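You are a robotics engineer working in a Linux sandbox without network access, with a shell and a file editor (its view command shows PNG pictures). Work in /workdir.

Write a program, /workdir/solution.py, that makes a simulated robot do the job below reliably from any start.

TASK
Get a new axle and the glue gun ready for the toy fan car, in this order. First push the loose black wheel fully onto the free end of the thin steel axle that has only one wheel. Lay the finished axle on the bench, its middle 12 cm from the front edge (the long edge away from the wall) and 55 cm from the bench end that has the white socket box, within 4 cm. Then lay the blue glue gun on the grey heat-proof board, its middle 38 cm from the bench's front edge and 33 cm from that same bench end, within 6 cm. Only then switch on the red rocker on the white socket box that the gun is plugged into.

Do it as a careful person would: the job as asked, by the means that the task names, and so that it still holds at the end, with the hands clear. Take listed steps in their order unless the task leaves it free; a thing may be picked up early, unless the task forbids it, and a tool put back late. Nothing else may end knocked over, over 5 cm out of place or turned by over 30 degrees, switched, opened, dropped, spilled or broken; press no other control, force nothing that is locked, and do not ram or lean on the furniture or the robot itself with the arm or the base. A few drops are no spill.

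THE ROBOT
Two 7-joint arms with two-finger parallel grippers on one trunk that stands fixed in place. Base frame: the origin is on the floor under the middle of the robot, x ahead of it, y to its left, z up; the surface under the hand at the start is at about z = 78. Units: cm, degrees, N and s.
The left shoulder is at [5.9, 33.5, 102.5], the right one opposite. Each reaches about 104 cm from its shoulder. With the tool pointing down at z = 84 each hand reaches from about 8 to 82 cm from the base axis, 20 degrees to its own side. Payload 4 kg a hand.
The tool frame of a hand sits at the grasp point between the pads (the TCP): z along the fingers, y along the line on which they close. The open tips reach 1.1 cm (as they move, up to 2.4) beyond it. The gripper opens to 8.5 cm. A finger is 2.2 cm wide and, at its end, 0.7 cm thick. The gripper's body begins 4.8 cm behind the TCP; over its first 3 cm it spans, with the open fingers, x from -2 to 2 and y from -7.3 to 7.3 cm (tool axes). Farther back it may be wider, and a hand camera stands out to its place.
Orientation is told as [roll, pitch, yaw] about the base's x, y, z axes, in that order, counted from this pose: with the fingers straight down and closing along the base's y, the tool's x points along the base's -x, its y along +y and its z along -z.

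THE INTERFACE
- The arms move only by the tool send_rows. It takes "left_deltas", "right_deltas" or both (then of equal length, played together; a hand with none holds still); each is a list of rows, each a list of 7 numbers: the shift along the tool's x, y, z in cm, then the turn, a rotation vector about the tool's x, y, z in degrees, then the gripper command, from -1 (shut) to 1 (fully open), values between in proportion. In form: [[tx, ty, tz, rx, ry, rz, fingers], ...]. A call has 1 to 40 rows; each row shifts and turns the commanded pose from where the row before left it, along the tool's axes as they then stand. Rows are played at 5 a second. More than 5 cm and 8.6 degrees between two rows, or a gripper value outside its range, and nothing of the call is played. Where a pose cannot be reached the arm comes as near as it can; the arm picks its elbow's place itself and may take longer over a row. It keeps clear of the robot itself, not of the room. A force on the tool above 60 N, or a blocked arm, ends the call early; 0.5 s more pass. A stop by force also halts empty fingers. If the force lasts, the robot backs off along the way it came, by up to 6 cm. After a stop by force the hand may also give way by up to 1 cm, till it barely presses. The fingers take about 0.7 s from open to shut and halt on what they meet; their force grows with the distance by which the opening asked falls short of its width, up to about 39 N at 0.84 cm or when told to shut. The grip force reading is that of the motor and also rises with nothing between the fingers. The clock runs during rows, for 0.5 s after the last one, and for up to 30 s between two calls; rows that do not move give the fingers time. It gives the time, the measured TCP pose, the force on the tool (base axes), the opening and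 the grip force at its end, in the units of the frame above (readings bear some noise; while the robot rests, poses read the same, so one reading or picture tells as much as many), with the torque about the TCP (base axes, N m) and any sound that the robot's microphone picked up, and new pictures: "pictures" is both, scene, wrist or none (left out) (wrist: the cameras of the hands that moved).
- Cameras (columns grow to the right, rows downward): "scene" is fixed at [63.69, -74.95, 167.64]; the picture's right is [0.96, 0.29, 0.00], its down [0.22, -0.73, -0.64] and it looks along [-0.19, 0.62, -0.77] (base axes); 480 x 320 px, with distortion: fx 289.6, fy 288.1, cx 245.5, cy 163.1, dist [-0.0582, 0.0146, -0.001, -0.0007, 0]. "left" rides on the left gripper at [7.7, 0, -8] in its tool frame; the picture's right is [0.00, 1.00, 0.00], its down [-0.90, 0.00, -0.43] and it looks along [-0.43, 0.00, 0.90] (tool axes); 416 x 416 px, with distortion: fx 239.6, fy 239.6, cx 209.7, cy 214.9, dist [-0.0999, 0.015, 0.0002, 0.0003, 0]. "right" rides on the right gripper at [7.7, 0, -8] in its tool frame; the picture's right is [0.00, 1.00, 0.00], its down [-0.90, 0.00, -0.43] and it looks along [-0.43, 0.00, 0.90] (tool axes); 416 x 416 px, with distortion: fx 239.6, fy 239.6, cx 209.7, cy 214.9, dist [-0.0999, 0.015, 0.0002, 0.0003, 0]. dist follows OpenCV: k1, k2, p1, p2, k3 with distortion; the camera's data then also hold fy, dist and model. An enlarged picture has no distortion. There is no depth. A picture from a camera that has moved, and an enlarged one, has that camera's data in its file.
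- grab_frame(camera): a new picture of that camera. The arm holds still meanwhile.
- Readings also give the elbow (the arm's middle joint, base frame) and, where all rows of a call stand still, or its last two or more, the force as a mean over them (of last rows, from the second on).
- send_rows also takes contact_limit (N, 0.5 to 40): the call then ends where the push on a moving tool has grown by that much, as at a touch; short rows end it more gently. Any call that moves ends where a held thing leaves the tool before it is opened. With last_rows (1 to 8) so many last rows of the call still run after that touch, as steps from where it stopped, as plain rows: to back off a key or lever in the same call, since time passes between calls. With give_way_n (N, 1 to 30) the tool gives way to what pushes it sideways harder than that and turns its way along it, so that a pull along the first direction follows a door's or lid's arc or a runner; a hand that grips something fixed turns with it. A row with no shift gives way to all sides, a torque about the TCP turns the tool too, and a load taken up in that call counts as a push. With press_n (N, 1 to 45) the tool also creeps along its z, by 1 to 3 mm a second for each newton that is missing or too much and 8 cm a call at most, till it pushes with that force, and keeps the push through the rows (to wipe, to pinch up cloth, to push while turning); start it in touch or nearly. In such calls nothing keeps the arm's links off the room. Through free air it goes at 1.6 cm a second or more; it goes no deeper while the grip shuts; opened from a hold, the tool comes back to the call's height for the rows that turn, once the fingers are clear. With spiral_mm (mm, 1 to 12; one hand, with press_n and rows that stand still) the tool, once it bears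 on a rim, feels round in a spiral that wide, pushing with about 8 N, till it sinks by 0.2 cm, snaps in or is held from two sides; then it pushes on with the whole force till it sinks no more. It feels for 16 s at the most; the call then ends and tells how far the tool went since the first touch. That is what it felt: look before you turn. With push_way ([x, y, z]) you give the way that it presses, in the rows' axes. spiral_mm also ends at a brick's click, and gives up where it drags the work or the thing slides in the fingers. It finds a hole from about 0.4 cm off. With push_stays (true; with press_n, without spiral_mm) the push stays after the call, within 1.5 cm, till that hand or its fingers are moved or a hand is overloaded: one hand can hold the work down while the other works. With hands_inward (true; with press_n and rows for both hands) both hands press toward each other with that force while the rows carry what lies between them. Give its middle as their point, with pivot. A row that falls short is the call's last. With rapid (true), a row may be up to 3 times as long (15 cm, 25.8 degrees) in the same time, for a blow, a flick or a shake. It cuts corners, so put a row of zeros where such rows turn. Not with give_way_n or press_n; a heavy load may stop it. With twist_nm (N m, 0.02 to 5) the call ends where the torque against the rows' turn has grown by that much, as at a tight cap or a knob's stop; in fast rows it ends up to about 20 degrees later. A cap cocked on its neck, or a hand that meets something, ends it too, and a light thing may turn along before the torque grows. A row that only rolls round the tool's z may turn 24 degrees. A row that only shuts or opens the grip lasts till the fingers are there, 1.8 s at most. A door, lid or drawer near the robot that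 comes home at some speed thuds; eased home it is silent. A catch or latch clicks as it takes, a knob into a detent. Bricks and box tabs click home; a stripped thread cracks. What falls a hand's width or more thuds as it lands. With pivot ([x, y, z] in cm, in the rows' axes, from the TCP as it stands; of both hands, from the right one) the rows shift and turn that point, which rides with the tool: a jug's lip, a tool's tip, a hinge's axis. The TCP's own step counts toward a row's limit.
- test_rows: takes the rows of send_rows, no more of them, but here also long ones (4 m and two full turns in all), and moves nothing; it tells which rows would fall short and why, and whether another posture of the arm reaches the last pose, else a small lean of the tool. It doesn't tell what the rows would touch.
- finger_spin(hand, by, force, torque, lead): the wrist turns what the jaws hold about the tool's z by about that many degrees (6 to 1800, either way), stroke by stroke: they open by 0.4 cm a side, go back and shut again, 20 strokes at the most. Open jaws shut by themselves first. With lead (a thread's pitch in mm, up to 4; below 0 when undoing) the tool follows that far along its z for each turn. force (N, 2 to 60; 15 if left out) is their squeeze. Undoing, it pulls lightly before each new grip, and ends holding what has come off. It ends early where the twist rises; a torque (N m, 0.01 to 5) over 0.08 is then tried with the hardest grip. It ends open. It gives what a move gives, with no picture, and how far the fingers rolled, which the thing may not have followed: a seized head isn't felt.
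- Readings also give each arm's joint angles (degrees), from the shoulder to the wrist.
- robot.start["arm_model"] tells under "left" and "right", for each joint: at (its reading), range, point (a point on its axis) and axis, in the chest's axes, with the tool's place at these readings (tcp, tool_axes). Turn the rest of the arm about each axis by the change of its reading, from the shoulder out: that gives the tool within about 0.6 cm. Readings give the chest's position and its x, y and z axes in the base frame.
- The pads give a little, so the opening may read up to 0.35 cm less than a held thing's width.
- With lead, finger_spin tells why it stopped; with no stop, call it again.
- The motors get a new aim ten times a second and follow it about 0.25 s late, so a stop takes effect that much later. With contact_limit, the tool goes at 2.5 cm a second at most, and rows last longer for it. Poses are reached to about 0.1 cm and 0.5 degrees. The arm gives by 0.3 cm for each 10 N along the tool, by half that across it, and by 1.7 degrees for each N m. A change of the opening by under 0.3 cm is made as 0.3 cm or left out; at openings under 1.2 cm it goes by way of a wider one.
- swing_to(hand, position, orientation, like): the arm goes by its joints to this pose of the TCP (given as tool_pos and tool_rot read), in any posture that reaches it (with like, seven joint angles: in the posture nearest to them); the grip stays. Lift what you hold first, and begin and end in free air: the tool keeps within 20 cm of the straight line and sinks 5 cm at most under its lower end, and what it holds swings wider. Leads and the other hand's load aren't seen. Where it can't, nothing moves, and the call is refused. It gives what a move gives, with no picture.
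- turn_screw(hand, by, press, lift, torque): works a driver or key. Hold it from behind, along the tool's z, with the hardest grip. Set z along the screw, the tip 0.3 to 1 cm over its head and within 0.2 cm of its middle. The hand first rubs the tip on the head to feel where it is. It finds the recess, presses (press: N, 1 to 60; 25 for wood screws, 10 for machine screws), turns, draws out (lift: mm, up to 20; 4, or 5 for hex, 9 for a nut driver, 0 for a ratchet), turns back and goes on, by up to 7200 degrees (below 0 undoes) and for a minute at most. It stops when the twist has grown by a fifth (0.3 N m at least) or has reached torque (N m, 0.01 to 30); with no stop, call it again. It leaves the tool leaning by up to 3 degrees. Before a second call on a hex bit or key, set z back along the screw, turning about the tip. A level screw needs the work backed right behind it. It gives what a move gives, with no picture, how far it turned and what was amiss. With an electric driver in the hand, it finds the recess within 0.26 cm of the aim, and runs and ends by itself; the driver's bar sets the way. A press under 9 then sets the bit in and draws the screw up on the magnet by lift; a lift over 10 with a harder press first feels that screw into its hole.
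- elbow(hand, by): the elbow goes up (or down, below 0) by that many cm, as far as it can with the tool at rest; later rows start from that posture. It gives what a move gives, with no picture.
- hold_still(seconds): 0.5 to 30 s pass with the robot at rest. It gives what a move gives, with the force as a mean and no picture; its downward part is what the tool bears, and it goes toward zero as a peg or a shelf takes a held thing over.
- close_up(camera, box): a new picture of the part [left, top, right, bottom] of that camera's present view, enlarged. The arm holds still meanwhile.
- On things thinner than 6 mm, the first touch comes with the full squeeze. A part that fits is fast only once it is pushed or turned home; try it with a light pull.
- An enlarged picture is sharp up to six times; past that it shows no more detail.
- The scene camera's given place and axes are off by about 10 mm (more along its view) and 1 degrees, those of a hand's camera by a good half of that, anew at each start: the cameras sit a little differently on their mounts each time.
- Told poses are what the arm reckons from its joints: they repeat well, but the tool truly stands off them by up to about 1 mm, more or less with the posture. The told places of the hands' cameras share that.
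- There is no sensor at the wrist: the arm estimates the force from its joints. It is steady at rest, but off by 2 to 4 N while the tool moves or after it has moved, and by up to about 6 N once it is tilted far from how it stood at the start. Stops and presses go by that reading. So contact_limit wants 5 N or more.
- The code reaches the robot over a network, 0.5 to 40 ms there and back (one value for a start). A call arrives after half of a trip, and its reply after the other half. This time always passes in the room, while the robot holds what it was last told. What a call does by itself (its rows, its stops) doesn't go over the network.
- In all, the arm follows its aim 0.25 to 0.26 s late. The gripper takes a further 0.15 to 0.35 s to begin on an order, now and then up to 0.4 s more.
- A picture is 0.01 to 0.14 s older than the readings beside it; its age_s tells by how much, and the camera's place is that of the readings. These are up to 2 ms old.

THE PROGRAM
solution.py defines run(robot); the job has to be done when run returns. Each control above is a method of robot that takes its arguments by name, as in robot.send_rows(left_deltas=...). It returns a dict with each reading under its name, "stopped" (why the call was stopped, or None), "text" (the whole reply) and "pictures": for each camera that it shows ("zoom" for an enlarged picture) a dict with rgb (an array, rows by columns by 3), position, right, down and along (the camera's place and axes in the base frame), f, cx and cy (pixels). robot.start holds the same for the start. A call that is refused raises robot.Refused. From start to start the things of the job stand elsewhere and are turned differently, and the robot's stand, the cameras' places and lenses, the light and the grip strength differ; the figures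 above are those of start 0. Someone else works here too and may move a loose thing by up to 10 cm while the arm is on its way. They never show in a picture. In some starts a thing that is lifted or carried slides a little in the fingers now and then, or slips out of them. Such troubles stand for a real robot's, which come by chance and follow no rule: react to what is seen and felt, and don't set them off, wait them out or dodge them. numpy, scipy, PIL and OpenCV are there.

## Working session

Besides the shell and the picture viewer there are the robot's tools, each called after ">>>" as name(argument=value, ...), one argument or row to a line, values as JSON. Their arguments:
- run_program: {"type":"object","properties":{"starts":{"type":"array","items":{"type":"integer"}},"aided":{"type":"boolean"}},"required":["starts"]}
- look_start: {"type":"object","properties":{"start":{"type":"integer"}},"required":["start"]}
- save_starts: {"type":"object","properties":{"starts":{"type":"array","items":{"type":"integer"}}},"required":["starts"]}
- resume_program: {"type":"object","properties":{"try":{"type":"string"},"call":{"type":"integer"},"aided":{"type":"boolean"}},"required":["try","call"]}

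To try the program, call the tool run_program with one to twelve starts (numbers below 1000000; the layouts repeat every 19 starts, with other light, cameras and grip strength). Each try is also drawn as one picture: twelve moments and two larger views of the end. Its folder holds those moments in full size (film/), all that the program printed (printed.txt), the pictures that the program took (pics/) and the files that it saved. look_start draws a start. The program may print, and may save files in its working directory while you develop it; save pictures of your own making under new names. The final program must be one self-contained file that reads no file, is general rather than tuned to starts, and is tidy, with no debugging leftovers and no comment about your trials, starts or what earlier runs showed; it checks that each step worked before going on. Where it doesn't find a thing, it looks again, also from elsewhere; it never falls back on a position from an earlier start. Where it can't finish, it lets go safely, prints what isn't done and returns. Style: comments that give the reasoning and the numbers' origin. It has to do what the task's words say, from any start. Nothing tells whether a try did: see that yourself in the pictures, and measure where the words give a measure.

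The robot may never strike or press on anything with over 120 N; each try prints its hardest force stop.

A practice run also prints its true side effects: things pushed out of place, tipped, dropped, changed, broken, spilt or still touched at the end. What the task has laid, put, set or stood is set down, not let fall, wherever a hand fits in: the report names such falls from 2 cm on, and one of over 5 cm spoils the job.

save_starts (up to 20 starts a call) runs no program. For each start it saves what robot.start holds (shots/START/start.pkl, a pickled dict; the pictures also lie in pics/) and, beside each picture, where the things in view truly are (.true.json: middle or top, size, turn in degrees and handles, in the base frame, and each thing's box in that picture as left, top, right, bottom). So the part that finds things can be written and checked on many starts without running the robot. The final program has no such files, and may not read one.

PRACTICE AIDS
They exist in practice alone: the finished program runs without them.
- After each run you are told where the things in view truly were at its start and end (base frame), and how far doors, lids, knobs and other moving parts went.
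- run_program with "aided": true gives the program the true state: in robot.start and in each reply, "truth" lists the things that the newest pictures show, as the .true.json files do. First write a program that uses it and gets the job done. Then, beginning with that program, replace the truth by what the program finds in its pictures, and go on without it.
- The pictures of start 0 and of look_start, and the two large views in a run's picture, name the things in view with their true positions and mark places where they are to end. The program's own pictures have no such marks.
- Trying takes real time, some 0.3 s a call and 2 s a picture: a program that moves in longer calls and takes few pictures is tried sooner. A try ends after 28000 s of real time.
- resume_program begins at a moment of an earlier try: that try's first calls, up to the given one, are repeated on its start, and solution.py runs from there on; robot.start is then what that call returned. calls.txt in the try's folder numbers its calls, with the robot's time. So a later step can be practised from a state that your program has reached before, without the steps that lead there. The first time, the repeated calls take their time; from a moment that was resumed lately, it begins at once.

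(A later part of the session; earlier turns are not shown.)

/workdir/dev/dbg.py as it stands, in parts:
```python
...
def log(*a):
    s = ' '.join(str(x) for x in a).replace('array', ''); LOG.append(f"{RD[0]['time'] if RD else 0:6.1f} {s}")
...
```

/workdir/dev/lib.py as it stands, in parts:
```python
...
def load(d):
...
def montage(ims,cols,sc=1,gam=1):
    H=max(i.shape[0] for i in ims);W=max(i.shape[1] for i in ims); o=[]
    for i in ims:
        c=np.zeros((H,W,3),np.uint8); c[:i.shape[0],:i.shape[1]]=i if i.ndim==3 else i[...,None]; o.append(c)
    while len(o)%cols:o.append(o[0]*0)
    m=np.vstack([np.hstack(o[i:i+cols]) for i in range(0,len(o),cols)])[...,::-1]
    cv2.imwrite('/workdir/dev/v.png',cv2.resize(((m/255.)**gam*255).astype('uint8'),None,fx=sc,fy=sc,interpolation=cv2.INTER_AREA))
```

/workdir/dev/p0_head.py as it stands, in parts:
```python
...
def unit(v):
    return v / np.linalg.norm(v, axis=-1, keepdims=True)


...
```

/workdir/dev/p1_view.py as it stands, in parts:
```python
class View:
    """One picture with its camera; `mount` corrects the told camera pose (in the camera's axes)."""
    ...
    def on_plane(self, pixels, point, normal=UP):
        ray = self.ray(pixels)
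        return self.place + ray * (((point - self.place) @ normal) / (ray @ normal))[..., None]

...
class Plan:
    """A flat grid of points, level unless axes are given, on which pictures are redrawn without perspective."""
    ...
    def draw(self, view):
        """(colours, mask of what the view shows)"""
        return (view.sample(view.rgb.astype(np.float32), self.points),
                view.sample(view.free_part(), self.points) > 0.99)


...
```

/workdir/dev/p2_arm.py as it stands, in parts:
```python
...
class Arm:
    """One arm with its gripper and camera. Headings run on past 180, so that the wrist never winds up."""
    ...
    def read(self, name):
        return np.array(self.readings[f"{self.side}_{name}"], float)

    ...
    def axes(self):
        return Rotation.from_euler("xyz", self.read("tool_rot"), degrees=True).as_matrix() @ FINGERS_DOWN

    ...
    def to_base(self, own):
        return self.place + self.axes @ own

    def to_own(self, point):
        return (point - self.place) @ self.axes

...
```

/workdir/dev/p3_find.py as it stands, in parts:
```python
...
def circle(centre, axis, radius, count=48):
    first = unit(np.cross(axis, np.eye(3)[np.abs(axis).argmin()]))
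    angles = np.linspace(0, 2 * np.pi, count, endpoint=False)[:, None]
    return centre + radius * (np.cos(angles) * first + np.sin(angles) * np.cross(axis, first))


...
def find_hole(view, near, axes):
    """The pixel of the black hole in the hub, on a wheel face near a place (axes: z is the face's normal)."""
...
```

```bash
cd /workdir && for r in 003 004 005 006 007 008 009 010 011; do echo "=== $r"; grep -n 'spiral' runs/${r}_start0/solution.py | cut -c1-200 | head -4; head -c 1300 runs/${r}_start0/printed.txt; done
```

```text
=== 003
<class 'list'>
left -> [ 45  25 105] [0. 0. 0.] at [45.0, 24.97, 104.96] [-0.1, 0.2, -0.1] F [0.0, -0.4, -0.4] gap 8.51 stop None j [-15.7, 16.3, -35.8, 90.1, 9.6, 77.0, 158.9]
right -> [33 -7 84] [0. 0. 0.] at [33.01, -7.0, 84.0] [-0.1, 0.1, 0.0] F [0.3, -1.9, -1.7] gap 8.51 stop None j [39.5, 26.8, -5.6, 116.6, 4.3, 36.9, 132.0]
right -> [29 -7 84] [0. 0. 0.] at [29.04, -6.99, 84.02] [0.0, 0.0, 0.0] F [0.3, -2.2, -0.2] gap 5.52 stop None j [43.4, 24.2, -6.4, 121.7, 4.6, 34.4, 126.9]
right -> [29.  -7.  80.5] [0. 0. 0.] at [28.99, -6.98, 80.51] [-0.1, 0.1, -0.1] F [-1.2, 0.1, -0.3] gap 5.52 stop None j [44.0, 29.1, -5.7, 123.6, 6.1, 27.7, 125.5]
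right -> [29.  -7.  80.5] [0. 0. 0.] at [28.99, -7.01, 80.51] [0.1, -0.5, 0.0] F [-0.8, -0.6, -1.0] gap 3.61 stop None j [44.5, 28.8, -5.4, 124.1, 6.5, 26.9, 125.0]
time: 6.9
left_tool_pos: [44.99, 24.97, 104.99]
left_tool_rot: [0.0, 0.1, 0.0]
left_force: [1.2, -0.5, 0.2]
left_torque: [0.05, 0.33, -0.01]
left_finger_gap: 8.51
left_gripper_force: 0.0
left_joint angles: [-15.7, 16.1, -35.8, 90.2, 9.6, 76.9, 158.8]
left_elbow: [16.71, 36.7, 143.0]
right_tool_pos: [28.99, -7.01, 80.51]
right_tool_rot: [0.1, -0.5, 0.0]
right_force: [-0.8, -0.6, -1.0]
right_torque: [0.05, 0.11, 0.03]
right_finger_gap: 3.61
right_gripper_force: 38.6
right_joint=== 004
right -> [ 38 -32 105] [0. 0. 0.] at [37.99, -31.98, 105.06] [0.0, 0.0, -0.1] F [-1.1, -0.6, -0.7] gap 8.51 stop None j [-36.9, 4.5, -41.1, 102.3, 3.0, 74.3, 175.0]
left -> [29. -7. 88.] [ 0.  0. 30.] at [28.9, -7.03, 87.94] [-0.1, 0.0, 29.7] F [0.9, -0.4, 0.4] gap 5.52 stop None j [39.5, 35.0, -31.6, 97.1, 21.8, 54.1, 70.8]
left -> [29.   -7.   80.45] [ 0.  0. 30.] at [29.08, -6.92, 80.46] [0.3, -0.1, 30.3] F [0.7, -0.6, -0.5] gap 5.52 stop None j [42.1, 42.0, -27.6, 100.9, 26.5, 44.0, 66.6]
left -> [29.   -7.   80.45] [ 0.  0. 30.] at [28.99, -6.99, 80.54] [-0.3, 0.1, 29.7] F [1.8, 0.1, -0.9] gap 3.61 stop None j [41.9, 41.6, -27.7, 101.6, 26.8, 43.1, 66.8]
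left -> [29. -7. 85.] [ 0.  0. 30.] at [29.02, -7.04, 85.04] [0.1, -0.1, 30.3] F [1.0, -0.2, -1.0] gap 3.61 stop None j [40.4, 37.7, -30.3, 98.7, 23.8, 50.2, 68.7]
left -> [38 27 88] [0. 0. 0.] at [38.03, 27.01, 87.9] [-0.3, 0.0, 0.0] F [-0.3, -0.1, 0.2] gap 3.61 stop None j [-25.2, 23.6, -45.8, 121.6, 23.9, 44.0, 144.3]
right -> [31.85  5.   88.  ] [0. 0. 0.] at [31.77, 4.92, 88.02] [0.1, 0.0, -0.1] F [-0.6, 0.0, -2.0] gap 5.52 stop None j [30.0, 37.1, -40.2, 97.4, 28.0, 55.9, 99.4]
right -> [31.85  5.   81.  ] [0. 0. 0.] at [31.85, 4.99, 80.98] [-0.1, 0.1, 0.4] F [-0.9, 0.7, -1.9] gap 5.52 stop None j [32.9, 43.5, -35.8, 1=== 005
hold [37.99, 2.66, 89.44] [-54.9, 0.1, -0.1] [1.9, -0.2, -0.4] [-0.14, -0.03, -0.16] | [38.04, -5.69, 84.93] [0.0, -35.0, 90.0] [-2.1, 0.1, -1.4] None
hold [37.99, 2.66, 89.44] [-54.9, 0.1, -0.1] [1.9, -0.1, -0.4] [-0.14, -0.02, -0.16] | [38.04, -5.69, 84.93] [0.0, -35.0, 90.0] [-2.2, 0.1, -1.4] None
zero [37.99, 2.66, 89.44] [-54.9, 0.1, -0.1] [1.9, 0.1, -0.4] [-0.15, -0.03, -0.15] | [38.04, -5.69, 84.93] [0.0, -35.0, 90.0] [-2.2, 0.1, -1.5] None
zero [37.99, 2.66, 89.44] [-54.9, 0.1, -0.1] [1.9, 0.0, -0.4] [-0.15, -0.03, -0.15] | [38.04, -5.69, 84.93] [0.0, -35.0, 90.0] [-2.2, 0.1, -1.5] None
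zero [37.99, 2.66, 89.44] [-54.9, 0.1, -0.1] [1.9, 0.0, -0.4] [-0.15, -0.04, -0.15] | [38.04, -5.69, 84.93] [0.0, -35.0, 90.0] [-2.2, 0.1, -1.4] None
x+.02 [37.99, 2.66, 89.44] [-54.9, 0.1, -0.1] [1.9, 0.0, -0.5] [-0.15, -0.03, -0.15] | [38.04, -5.69, 84.93] [0.0, -35.0, 90.0] [-2.1, 0.1, -1.4] None
x+.02 [37.99, 2.66, 89.44] [-54.9, 0.1, -0.1] [1.9, 0.0, -0.4] [-0.16, -0.03, -0.16] | [38.04, -5.69, 84.93] [0.0, -35.0, 90.0] [-2.2, 0.2, -1.5] None
x+.02 [37.99, 2.66, 89.44] [-54.9, 0.1, -0.1] [1.9, -0.1, -0.6] [-0.15, -0.04, -0.16] | [38.04, -5.69, 84.93] [0.0, -35.0, 90.0] [-2.2, 0.2, -1.4] None
x+.02 [37.99, 2.66, 89.44] [-54.9, 0.1, -0.1] [2.0, -0.1, -0.5] [-0.15, -0.03, -0.16] | [38.04=== 006
60:    r=show(robot.send_rows(left_deltas=[[0,0,0,0,0,0,-1]]*5,press_n=25,spiral_mm=3),'spiral')
touch 30.8 [38.04, 2.09, 88.97] [-54.9, 0.1, -0.1] [2.1, 0.0, 0.7] 3.61 | [37.99, -5.83, 84.79] [0.0, -35.0, 90.0] [1.2, 0.7, -0.6] 3.56 stopped in row 10 (left hand): the force on the tool changed by as much as was asked; the commanded pose now lies on the row's line, as far along as the tool got
      ["stopped in row 10 (left hand): the force on the tool changed by as much as was asked; the commanded pose now lies on the row's line, as far along as the tool got"]
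spiral 48.1 [37.83, 1.78, 88.71] [-57.0, 0.1, -0.5] [6.8, 4.7, 6.2] 3.61 | [37.76, -6.08, 84.47] [0.1, -34.3, 90.4] [-3.2, -6.3, -6.8] 3.56 None
      ['the left tool went since the first touch: [-0.22, -0.15, -0.09]']
['stopped', 'text', 'time', 'left_tool_pos', 'left_tool_rot', 'left_force', 'left_mean force', 'left_torque', 'left_finger_gap', 'left_gripper_force', 'left_joint angles', 'left_elbow', 'right_tool_pos', 'right_tool_rot', 'right_force', 'right_mean force', 'right_torque', 'right_finger_gap', 'right_gripper_force', 'right_joint angles', 'right_elbow', "left joints allow a turn about the tool's z of", 'the left tool went since the first touch', 'chest position', 'chest axes', 'truth', 'pictures']
   TRUE {'name': 'big wheel set', 'centre': [37.7, -3.3, 85.5], 'size': [3.6, 3.6, 6.9], 'yaw': 1.0, 'tilt': 5=== 007
0 near [-0.027  0.109  2.666] [-2.   0.1 -0.1]
    [0.007 0.102 2.485] [-2.3 -0.5 -3. ]
    [0.026 0.105 2.5  ] [-2.   0.  -7.2]
    [-0.01   0.121  2.485] [ -0.9   0.5 -11.7]
   back [-0.063  0.157  3.039] [-1.2  0.8  1.7]
1 near [-0.03   0.166  2.679] [-1.1 -0.2 -0.1]
    [0.004 0.165 2.489] [-1.7 -0.6 -3.1]
    [0.032 0.165 2.49 ] [-2.  -0.1 -7.7]
    [-0.01   0.159  2.499] [ -1.4   0.5 -12.8]
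   back [-0.05   0.151  3.083] [-1.7 -0.4  1.2]
2 near [-0.043  0.235  2.666] [-1.7 -0.6  0.3]
    [0.005 0.218 2.465] [-2.2 -0.5 -2.8]
    [-0.026  0.231  2.5  ] [-1.6 -0.2 -7.6]
    [0.01  0.217 2.503] [ -1.3  -0.2 -11.4]
   back [0.007 0.202 3.046] [-2.   0.7  1.1]
3 near [0.027 0.3   2.626] [-2.8  0.1 -0.3]
    [-1.000e-03  2.560e-01  2.516e+00] [-1.5 -0.6 -4.7]
    [-0.026  0.244  2.533] [-2.1 -0.9 -8.7]
    [-0.019  0.272  2.548] [ -2.2  -0.6 -13.1]
   back [-0.09   0.28   3.039] [-2.9 -0.   2.2]
4 near [-0.07   0.325  2.643] [-2.2 -0.4  1.6]
    [-0.021  0.301  2.515] [-1.6  0.4 -1.2]
    [-0.026  0.287  2.518] [-1.8  0.2 -5.2]
    [-0.044  0.31   2.487] [ -1.2   0.8 -10.8]
   back [-0.07   0.299  3.028] [-1.9 -0.6  2.3]
5 near [-0.037  0.339  2.641] [-1.6 -1.   0. ]
    [0.005 0.35  2.521] [-2.2 -0.4 -2.9]
    [0.005 0.368 2.526] [-2.   0.4 -7. ]
    [0.009 0.374 2.519] [ -1.7   === 008
    [-0.04  0.44  2.5 ] [ -1.6   0.6 -21.7] None
    [-0.02  0.45  2.52] [ -1.1   0.1 -22.2] None
    [-0.03  0.41  2.52] [ -1.5   1.9 -22.3] None
    [-0.02  0.46  2.51] [ -1.6   2.3 -21.9] None
    [-0.04  0.44  2.51] [ -1.1   2.2 -21.9] None
    [-0.03  0.43  2.54] [ -0.9   2.4 -22.8] None
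    [-0.05  0.46  2.51] [ -1.2   2.1 -22. ] None
    [-0.04  0.45  2.54] [ -2.    3.  -21.9] None
    [-0.04  0.45  2.54] [ -2.    3.4 -21.7] None
    [-0.03  0.48  2.55] [ -1.5   2.7 -23.1] None
   TRUE {'name': 'big wheel set', 'centre': [38.1, -5.4, 84.2], 'size': [3.6, 3.6, 6.9], 'yaw': 0.0, 'tilt': 60, 'foot_top_z': [80.9, 87.5]}
   TRUE {'name': 'big pull-off wheel', 'centre': [38.2, -2.0, 86.2], 'size': [3.6, 3.6, 1.0], 'yaw': -135.0, 'tilt': 55, 'foot_top_z': [83.9, 88.5]}
=== 009
[-31.2, 74.3, -89.5, 125.3, 79.6, 46.7, 175.4] [-31.8, 61.4, -68.4, 127.8, 23.4, 3.2, 145.7]
    [-0.02  0.46  2.49] [ -1.    0.9 -21.3] [-31.3, 74.3, -89.5, 125.3, 79.6, 47.3, 175.5] [0.0, -17.9, -10.9] [-0.02, 0.09, -0.1]
    [-0.03  0.44  2.55] [ -2.    1.8 -21.7] [-31.4, 74.3, -89.5, 125.4, 79.6, 47.9, 175.6] [0.2, -17.8, -9.8] [-0.07, 0.14, -0.01]
    [-0.02  0.44  2.56] [ -1.6   3.  -22.4] [-31.4, 74.3, -89.5, 125.4, 79.5, 48.6, 175.6] [1.1, -19.3, -9.2] [-0.01, 0.27, 0.04]
 R  [-0.02  0.45  2.55] [ -1.4   3.6 -22.6] [-31.0, 74.0, -89.7, 125.2, 79.4, 49.2, 175.3] [0.5, -19.9, -9.0] [0.04, 0.15, -0.05] None
 R  [-0.02  0.49  2.52] [ -1.5   4.2 -22.4] [-30.5, 73.7, -89.9, 124.9, 79.1, 50.0, 175.0] [0.1, -19.6, -9.6] [0.01, 0.14, -0.11] None
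 R  [-0.04  0.52  2.52] [-2.4 -0.1 -1.9] [-30.1, 73.5, -90.0, 124.7, 78.9, 50.6, 174.8] [0.1, -1.1, -2.0] [0.1, 0.16, -0.04] stopped in row 6 (right hand): the arm was blocked; the commanded pose is now the measured one
 R  [-0.02  0.55  2.53] [-2.5 -0.4 -0.4] [-30.0, 73.4, -90.0, 124.7, 78.9, 50.6, 174.7] [-0.9, 0.5, -0.9] [-0.01, 0.03, -0.09] None
    [-0.05  0.53  3.04] [-1.9  0.2  0. ] [-30.0, 73.4, -90.0, 124.7, 78.9, 50.6, 174.7] [-0.8, 0.7, -0.9] [-0.02, 0.05, -0.08]
    [-0.07  0.61  3.48] [-1.1  0.9  0.3] [-30.0, 73.4, -90.0, 124.=== 010
   back [-0.03  0.42  3.01] [-1.4 -1.   1.5]
0 touch [-0.07  0.47  2.51] [-1.7  0.2 -3.9]
   push [-0.07  0.43  2.51] [ -0.9   1.  -18.8]
   back [-0.03  0.49  3.08] [-1.9 -0.4  0.8]
1 touch [-0.    0.47  2.49] [-4.  -1.3 -3.9]
   push [0.01 0.48 2.5 ] [ -1.5  -0.6 -19.4]
   back [-0.01  0.48  3.05] [-1.9  0.2  1. ]
2 touch [0.   0.52 2.49] [-1.7  1.3 -2.9]
   push [0.   0.53 2.51] [ -1.3   0.8 -17.8]
   back [-0.02  0.5   3.06] [-1.6 -0.2  1.1]
3 touch [0.01 0.54 2.49] [-2.  -1.  -2.5]
   push [-0.01  0.56  2.51] [ -1.9  -0.3 -18.3]
   back [-0.05  0.62  3.04] [-2.9 -1.1  1.9]
4 touch [-0.05  0.56  2.49] [-1.5 -1.4 -3.4]
   push [-0.04  0.55  2.5 ] [ -0.7   0.9 -19.5]
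   back [-0.06  0.6   3.01] [-1.7  0.7  1.5]
5 touch [-0.02  0.59  2.51] [-1.1 -0.3 -2.7]
   push [-0.04  0.6   2.54] [ -0.9   0.3 -18.4]
   back [-0.05  0.65  3.02] [-1.6  1.2  2.2]
5 touch [-0.03  0.52  2.48] [-0.9  0.1 -2.9]
  scrape [-0.03  0.53  2.49] [-2.5  1.  -2.5]
  scrape [-0.04  0.53  2.49] [-2.9  0.5 -2.7]
  scrape [-0.02  0.51  2.47] [-3.2 -0.4 -2.1]
  scrape [-0.02  0.4   2.23] [-3.9  2.4  2. ]
  scrape [-0.02  0.41  2.26] [-3.4  0.8  0.9]
  scrape [-0.01  0.44  2.25] [-2.7  0.9  1.1]
  scrape [-0.01  0.51  2.27] [-3.4  1.1  0.8]
  scrape [0.01 0.52 2.25] [-5.3  0.2  0.4]
    [-0.05  0.51  2.12] [-4.6=== 011
    [-0.01  0.59  2.02] [ -4.9   0.1 -19.5] None []
    [-0.02  0.57  1.99] [ -5.4   1.1 -20.9] None []
    [-0.03  0.62  1.99] [ -5.2   1.1 -21.6] None []
    [-0.06  0.66  1.99] [ -5.2   0.3 -21.4] None []
    [-0.05  0.66  2.02] [ -4.5   0.2 -21.4] None []
    [-0.04  0.66  2.02] [ -5.2   0.4 -21.2] None []
    [-0.05  0.69  2.  ] [ -4.7   0.1 -21.5] None []
    [-0.02  0.75  2.02] [ -4.4   0.6 -21.4] None []
    [-0.06  0.73  2.  ] [ -4.1  -0.1 -21.1] None []
    [-0.04  0.77  1.99] [ -3.3   0.2 -21.9] None []
    [-0.07  0.77  2.  ] [ -3.1  -0.1 -21.6] None []
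    [-0.07  0.77  2.  ] [ -3.1  -0.2 -21.4] None []
    [-0.08  0.82  1.99] [ -3.4   0.  -22.1] None []
    [-0.06  0.81  2.01] [ -3.4   0.7 -22.3] None []
   TRUE {'name': 'big wheel set', 'centre': [38.0, -4.9, 84.6], 'size': [3.6, 3.6, 6.9], 'yaw': 1.0, 'tilt': 56, 'foot_top_z': [81.2, 88.1]}
   TRUE {'name': 'big pull-off wheel', 'centre': [38.0, -2.0, 86.6], 'size': [3.6, 3.6, 1.0], 'yaw': -136.0, 'tilt': 55, 'foot_top_z': [84.3, 88.9]}
    [-0.05  0.84  2.  ] [ -3.4  -0.9 -20.6] None
    [-0.05  0.85  1.97] [ -3.5  -2.1 -19.9] None
    [-0.08  0.81  1.99] [ -3.2  -1.8 -19.7] None
    [-0.04  0.75  2.01] [ -3.2  -2.2 -14.8] None
    [-0.03  0.71  1.99] [ -4.   -1.3 -11.2] None
    [-0.05  0.73  1.96] [-3.2 -2.  -6
```

```bash
cd /workdir && awk '$1>105 && $1<153' runs/016_start0/log.txt | cut -c1-150; awk '$1>420 && $1<440' runs/016_start0/log.txt | cut -c1-150; sed -n '30,60p' runs/016_start0/calls.txt | cut -c1-150
```

```text
 105.8   TRUE big wheel set [-3.04 -0.    0.48] yaw -179.0 tilt 70 hand lean [-22.1    0.04   0.  ] [ 52.  32.  28. 122. -66.  38. -62.]
 105.8   TRUE big pull-off wheel [-0.1  -0.09  1.79] yaw -92.0 tilt 68 hand lean [68.2  -0.19  0.  ] [-55.  72. -60. 129. -28.  21. 132.]
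 105.8 pic 16 l
 105.8 pic 17 lz
 108.6    step [-1.28  0.54  0.95] off [ 1.26 -0.59  2.15] push -0.5 [-0.97  0.85 -0.52]
 108.6 pic 18 l
 108.6 pic 19 lz
 108.6 seen: hole [-0.1  -0.09  2.45] tip [-7.38  0.    1.27] centre [-0.98 -0.01  1.3 ]
 110.5    step [1.39 0.06 0.95] off [-0.   -0.52  1.12] push -0.1 [ 0.14  1.05 -0.05]
 111.9    step [-0.    0.01  0.12] off [-0.04 -0.52  1.01] push -0.2 [-0.41 -0.25 -0.21]
 113.2    step [-0.01  0.01  0.12] off [ 0.02 -0.51  0.9 ] push -0.5 [-0.37 -0.5  -0.5 ]
 114.6    step [0.01 0.01 0.12] off [-0.03 -0.57  0.78] push 0.3 [-0.11 -0.05  0.26]
 115.9    step [-0.01 -0.01  0.12] off [-0.03 -0.58  0.63] push -0.3 [-0.34 -0.45 -0.3 ]
 117.3    step [-0.01 -0.01  0.12] off [ 0.04 -0.51  0.5 ] push 0.5 [-0.67 -0.15  0.49]
 118.6    step [0.01 0.01 0.12] off [ 0.   -0.58  0.39] push 0.6 [-0.67 -0.3   0.6 ]
 120.0    step [ 0.   -0.01  0.12] off [-0.05 -0.56  0.31] push -0.3 [-0.63 -0.65 -0.34]
 121.3    step [-0.01 -0.    0.12] off [ 0.02 -0.53  0.18] push -0.1 [-1.18 -0.05 -0.11]
 122.6    step [0.01 0.01 0.12] off [-0.07 -0.59  0.08] push -0.7 [-0.89  0.   -0.72]
 124.0    step [-0.02 -0.01  0.12] off [ 0.01 -0.54 -0.07] push 0.1 [-0.99 -0.15  0.08]
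 125.3    step [0.   0.   0.12] off [ 0.02 -0.53 -0.21] push -0.6 [-0.45 -0.4  -0.57]
 126.7    step [0.01 0.01 0.12] off [-0.03 -0.61 -0.32] push -0.6 [-0.18  0.   -0.57]
 128.0    step [-0.01 -0.02  0.12] off [ 0.   -0.54 -0.45] push 0.1 [-0.86 -0.3   0.14]
 129.4    step [0.   0.   0.12] off [-0.02 -0.53 -0.54] push -0.1 [-1.23 -0.6  -0.1 ]
 130.7    step [-0.01  0.01  0.12] off [ 0.03 -0.51 -0.68] push 0.0 [-0.52 -0.6   0.05]
 132.1    step [0.01 0.01 0.12] off [-0.02 -0.57 -0.77] push 0.2 [-0.69 -0.85  0.17]
 133.4    step [-0.   -0.    0.12] off [ 0.03 -0.53 -0.91] push 0.3 [-1.1  -0.75  0.34]
 134.8    step [0.01 0.01 0.12] off [-0.01 -0.58 -1.02] push 0.8 [ 0.1  -0.8   0.77]
 136.1    step [-0.   -0.01  0.12] off [ 0.04 -0.57 -1.15] push 0.2 [-0.84 -0.35  0.18]
 137.4    step [ 0.01 -0.    0.12] off [-0.02 -0.52 -1.22] push 0.9 [-0.59 -1.    0.94]
 138.8    step [-0.01  0.01  0.12] off [-0.04 -0.5  -1.35] push -0.0 [-0.38 -0.65 -0.01]
 140.1    step [-0.01  0.01  0.12] off [ 0.02 -0.59 -1.51] push 0.4 [-0.39 -1.4   0.37]
 141.5    step [ 0.01 -0.01  0.12] off [-0.01 -0.58 -1.52] push 1.3 [-0.33 -2.16  1.31]
 142.8    step [-0.   -0.01  0.12] off [ 0.02 -0.57 -1.52] push 3.5 [-0.25 -2.02  3.49]
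 142.8 pic 20 l
 142.8 pic 21 lz
 142.8 touched: hole [ 0.19 -0.13  2.45] tip [-5.85  0.02  0.34] off [ 0.66 -0.53 -0.  ] centre [ 0.52  0.02 -0.27] way [-1.  -0.   0.1]
 144.5    step [ 0.   0.  -0.9] off [ 0.66 -0.46  0.64] push 0.8 [-0.42 -0.25  0.82]
 147.0    step [-0.06 -0.03  0.59] off [0.05 0.   0.28] push 0.2 [-0.38 -1.35  0.16]
 148.2    step [0.05 0.   0.08] off [0.01 0.03 0.2 ] push -0.4 [-0.64 -0.75 -0.38]
 149.5    step [0.   0.01 0.12] off [-0.02  0.03  0.07] push 0.7 [-0.15  0.05  0.72]
 150.8    step [-0.01  0.01  0.12] off [-0.04 -0.02  0.05] push 2.2 [0.28 0.19 2.16]
 152.2    step [-0.   -0.    0.12] off [-0.03 -0.01  0.04] push 3.5 [ 0.22 -1.11  3.53]
 420.3    step [ 0.03 -0.09  0.03] off [0.   0.02 0.15] push -0.4 [-0.92 -0.5  -0.45]
 421.6    step [0.   0.01 0.12] off [-0.02  0.06  0.06] push 0.6 [ 0.83 -0.25  0.63]
 423.0    step [-0.01  0.02  0.12] off [-0.04 -0.01  0.  ] push 1.4 [ 0.85 -0.56  1.35]
 424.3    step [-0.01 -0.    0.12] off [-0.03  0.01 -0.01] push 2.9 [ 0.62 -1.38  2.94]
 427.3    rub [ 0.03 -0.02] [-0.02 -0.   -0.01] 3.3
 430.2    rub [ 0.05 -0.03] [-0.02 -0.01 -0.03] 3.1
 433.1    rub [ 0.06 -0.04] [ 0.01  0.03 -0.19] -1.2
 434.5    step [-0.1   0.01  0.  ] off [-0.03  0.01 -0.07] push -1.0 [-0.29 -1.19 -0.97]
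 434.5   TRUE big wheel set [-3.01  0.    0.37] yaw -179.0 tilt 69 hand lean [-21.9    0.18   0.  ] [ 53.  32.  30. 122. -66.  39. -62.]
 434.5   TRUE big pull-off wheel [-0.11 -0.08  1.37] yaw -92.0 tilt 72 hand lean [72.5  -0.87  0.  ] [-47.  87. -65. 130. -26.   5. 133.]
 437.5    step [ 0  0 -3] off [0.   0.07 2.86] push -0.9 [ 0.67 -1.09 -0.9 ]
 439.6   TRUE big wheel set [-3.06  0.04  0.47] yaw -179.0 tilt 69 hand lean [-22.     0.18   0.  ] [ 53.  32.  30. 122. -66.  39. -62.]
 439.6   TRUE big pull-off wheel [-0.16 -0.05  1.33] yaw -93.0 tilt 68 hand lean [68.3  -0.11  0.  ] [-55.  72. -60. 129. -27.  21. 131.]
 439.6 pic 40 l
 439.6 pic 41 lz
30 66.4 s send_rows
31 68.0 s send_rows
32 69.3 s send_rows
33 71.9 s send_rows
34 72.8 s send_rows
35 75.8 s send_rows
36 75.8 s grab_frame
37 76.4 s close_up
38 78.5 s send_rows
39 78.5 s grab_frame
40 78.6 s close_up
41 79.8 s send_rows
42 81.9 s send_rows
43 83.3 s send_rows
44 84.6 s send_rows
45 93.2 s send_rows
46 99.5 s send_rows
47 101.5 s send_rows
48 105.8 s send_rows
49 105.8 s grab_frame
50 105.9 s grab_frame
51 105.9 s close_up
52 106.9 s send_rows
53 108.6 s send_rows
54 108.7 s grab_frame
55 108.7 s close_up
56 110.5 s send_rows
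57 111.9 s send_rows
58 113.2 s send_rows
59 114.6 s send_rows
60 115.9 s send_rows
```

```bash
cd /workdir && python3 - <<'E'
exec(open('dev/lib.py').read())
L=pickle.load(open('runs/016_start0/data.pkl','rb'))
print([(i,p['tag']) for i,p in enumerate(L)][14:30])
M=pickle.load(open('runs/016_start3/data.pkl','rb'))
montage([L[16]['rgb'],L[17]['rgb'],L[19]['rgb'],L[21]['rgb'],M[16]['rgb'],M[17]['rgb'],M[19]['rgb'],M[21]['rgb']],4,1,0.6)
E
```

```text
[(14, 'l'), (15, 'lz'), (16, 'l'), (17, 'lz'), (18, 'l'), (19, 'lz'), (20, 'l'), (21, 'lz'), (22, 'l'), (23, 'lz'), (24, 'l'), (25, 'lz'), (26, 'l'), (27, 'lz'), (28, 'l'), (29, 'lz')]
```

View /workdir/dev/v.png

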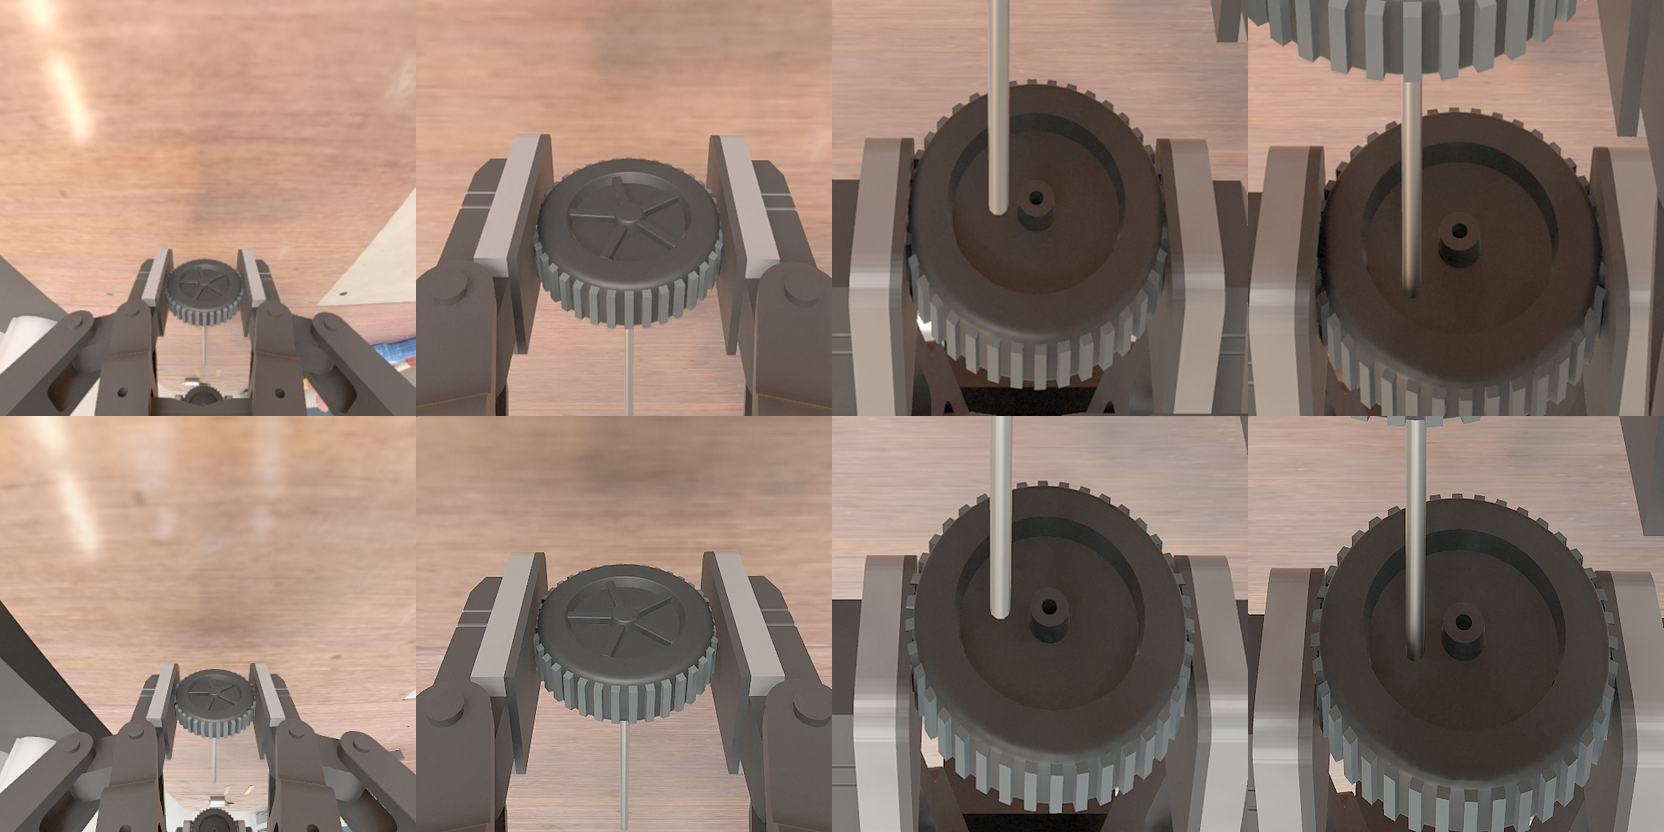

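```bash
cd /workdir && cat > dev/t_rim.py <<'E'
exec(open('dev/lib.py').read())
ims=[]
for run,idx in (('016_start0',(19,21)),('016_start3',(19,21))):
    L=pickle.load(open(f'runs/{run}/data.pkl','rb'))
    for i in idx:
        p=L[i]; v=View(p,p['mount']); R=Arm(None,'right',p['read'])
        dz={'016_start0':{19:2.29,21:1.83},'016_start3':{19:2.5,21:2.5}}[run][i]
        near=R.to_base(np.array([-0.1,0,dz])); px=find_hole(v,near,R.axes); h=v.on_plane(px,near,R.axes[:,2])
        pl=Plan(h,2.0,0.01,R.axes); c=pl.draw(v)[0]; g=np.log(c.mean(2)+6)
        g=cv2.GaussianBlur(g,(0,0),1.2)
        pts=[]
        for a in np.radians(np.arange(0,360,6)):
            r=np.arange(108,140,0.25); s=ndimage.map_coordinates(g,[200+r*np.cos(a),200+r*np.sin(a)],order=1); d=np.gradient(s)
            k=d.argmax(); pts.append((r[k]*np.cos(a),r[k]*np.sin(a),d[k]))
        pts=np.array(pts)
        f=least_squares(lambda q:np.hypot(pts[:,0]-q[0],pts[:,1]-q[1])-q[2],[0,0,120],loss='cauchy',f_scale=0.7)
        print(run,i,'hole',R.to_own(h),'rim centre from hole (0.1mm), radius',f.x,np.median(abs(f.fun)))
        im=(np.clip(c/c[150:250,150:250].mean()*90,0,255)).astype('uint8').copy()
        for q in pts: cv2.circle(im,(int(200+q[1]),int(200+q[0])),1,(255,255,0),-1)
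        cv2.circle(im,(200,200),10,(255,0,0),1)
        ims.append(im)
montage(ims,4,1,1)
E
python3 dev/t_rim.py
```

```text
016_start0 19 hole [-0.2  -0.09  2.29] rim centre from hole (0.1mm), radius [ -1.39  -0.27 119.61] 0.19353356351902562
016_start0 21 hole [-0.22 -0.11  1.83] rim centre from hole (0.1mm), radius [ -0.34  -0.56 119.57] 0.3578549149130197
016_start3 19 hole [-0.12  0.05  2.5 ] rim centre from hole (0.1mm), radius [ -1.1   -0.14 118.97] 0.17831337828697968
016_start3 21 hole [-0.12  0.08  2.5 ] rim centre from hole (0.1mm), radius [ -0.72  -0.04 119.07] 0.2120834340552591
```

View /workdir/dev/v.png

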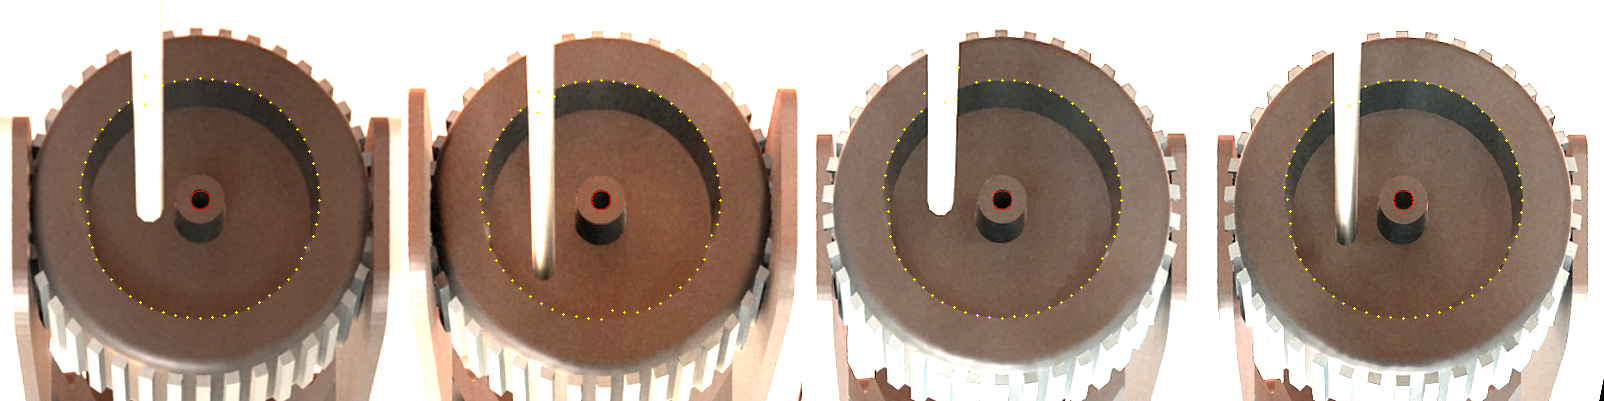

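```bash
cd /workdir && cat > dev/t_tip.py <<'E'
exec(open('dev/lib.py').read())
ims=[]
for run,idx in (('016_start3',(19,21)),('016_start0',(19,21,25,27,31,33,37,39,43,45))):
    L=pickle.load(open(f'runs/{run}/data.pkl','rb'))
    for i in idx:
        p=L[i]; 
        if i==19: print({k:v for k,v in p.items() if k not in('rgb','read')})
        q=dict(p,position=[0,0,0],right=[1,0,0],down=[0,1,0],along=[0,0,1]); v=View(q)
        H=Arm(None,'left',p['read']); w=View(p,p['mount'])
        if i==19:
            tip=H.to_base(np.array([-6.45,0,1.0 if run[-1]=='3' else 0.6])); c=(tip-w.place)@w.axes
        s=unit(c); ax=np.c_[np.cross([1,0,0],s)*-1,[1,0,0],s]
        pl=Plan(c,(0.9,0.5),0.004,ax); d=pl.draw(v)[0]
        im=np.clip(np.sqrt(d/255)*300,0,255).astype('uint8').copy()
        cv2.line(im,(125,0),(125,30),(255,0,0),1); cv2.line(im,(0,225),(30,225),(255,0,0),1)
        for r in range(0,450,25): cv2.line(im,(0,r),(8,r),(0,255,0),1)
        g=d.mean(2)[40:120].mean(0); lit=np.flatnonzero(g>0.65*np.median(g)+0.35*g.max())
        print(run,i,'column',((lit[0]+lit[-1])/2-125)*0.004,'width',(lit[-1]-lit[0])*.004, 'cam in hand',H.to_own(w.place).round(3),(w.axes[:,2]@H.axes).round(4).tolist())
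        ims.append(im)
montage(ims,6,1,1)
E
python3 dev/t_tip.py
```

```text
{'position': array([36.92, 12.58, 87.22]), 'right': array([ 1.,  0., -0.]), 'down': array([ 0.  , -0.68,  0.73]), 'along': array([-0.  , -0.73, -0.68]), 'f': 1279.4, 'cx': 143.4, 'cy': -646.3, 'age_s': 0.042, 'tag': 'lz', 'mount': array([-0.12,  0.18,  0.74,  0.09, -0.45,  0.16])}
016_start3 19 column -0.014 width 0.22 cam in hand [ 7.23 -0.17 -7.33] [-0.4289, -0.0071, 0.9033]
016_start3 21 column -0.026000000000000002 width 0.116 cam in hand [ 7.24 -0.1  -7.35] [-0.4276, -0.0077, 0.9039]
{'position': array([37.02, 12.66, 87.12]), 'right': array([ 1., -0.,  0.]), 'down': array([-0.  , -0.68,  0.74]), 'along': array([-0.  , -0.74, -0.68]), 'f': 1290.6, 'cx': 195.0, 'cy': -634.7, 'age_s': 0.036, 'tag': 'lz', 'mount': array([ 0.18, -0.09, -0.18, -0.22,  0.37, -0.36])}
016_start0 19 column 0.008 width 0.20800000000000002 cam in hand [ 7.89  0.17 -8.05] [-0.4315, 0.0073, 0.9021]
016_start0 21 column -0.03 width 0.14 cam in hand [ 7.9   0.16 -8.04] [-0.432, 0.0067, 0.9018]
016_start0 25 column 0.006 width 0.22 cam in hand [ 7.91  0.16 -8.02] [-0.433, 0.007, 0.9014]
016_start0 27 column -0.024 width 0.152 cam in hand [ 7.89  0.18 -8.05] [-0.432, 0.0063, 0.9018]
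016_start0 31 column 0.006 width 0.22 cam in hand [ 7.89  0.15 -8.05] [-0.4311, 0.0071, 0.9022]
016_start0 33 column -0.018000000000000002 width 0.148 cam in hand [ 7.86  0.15 -8.05] [-0.4319, 0.0071, 0.9019]
016_start0 37 column 0.004 width 0.216 cam in hand [ 7.92  0.18 -8.04] [-0.4326, 0.0067, 0.9016]
016_start0 39 column -0.018000000000000002 width 0.148 cam in hand [ 7.92  0.18 -8.03] [-0.4326, 0.0059, 0.9016]
016_start0 43 column 0.002 width 0.212 cam in hand [ 7.89  0.17 -8.03] [-0.4314, 0.0076, 0.9021]
016_start0 45 column -0.02 width 0.16 cam in hand [ 7.89  0.15 -8.03] [-0.4314, 0.0076, 0.9021]
```

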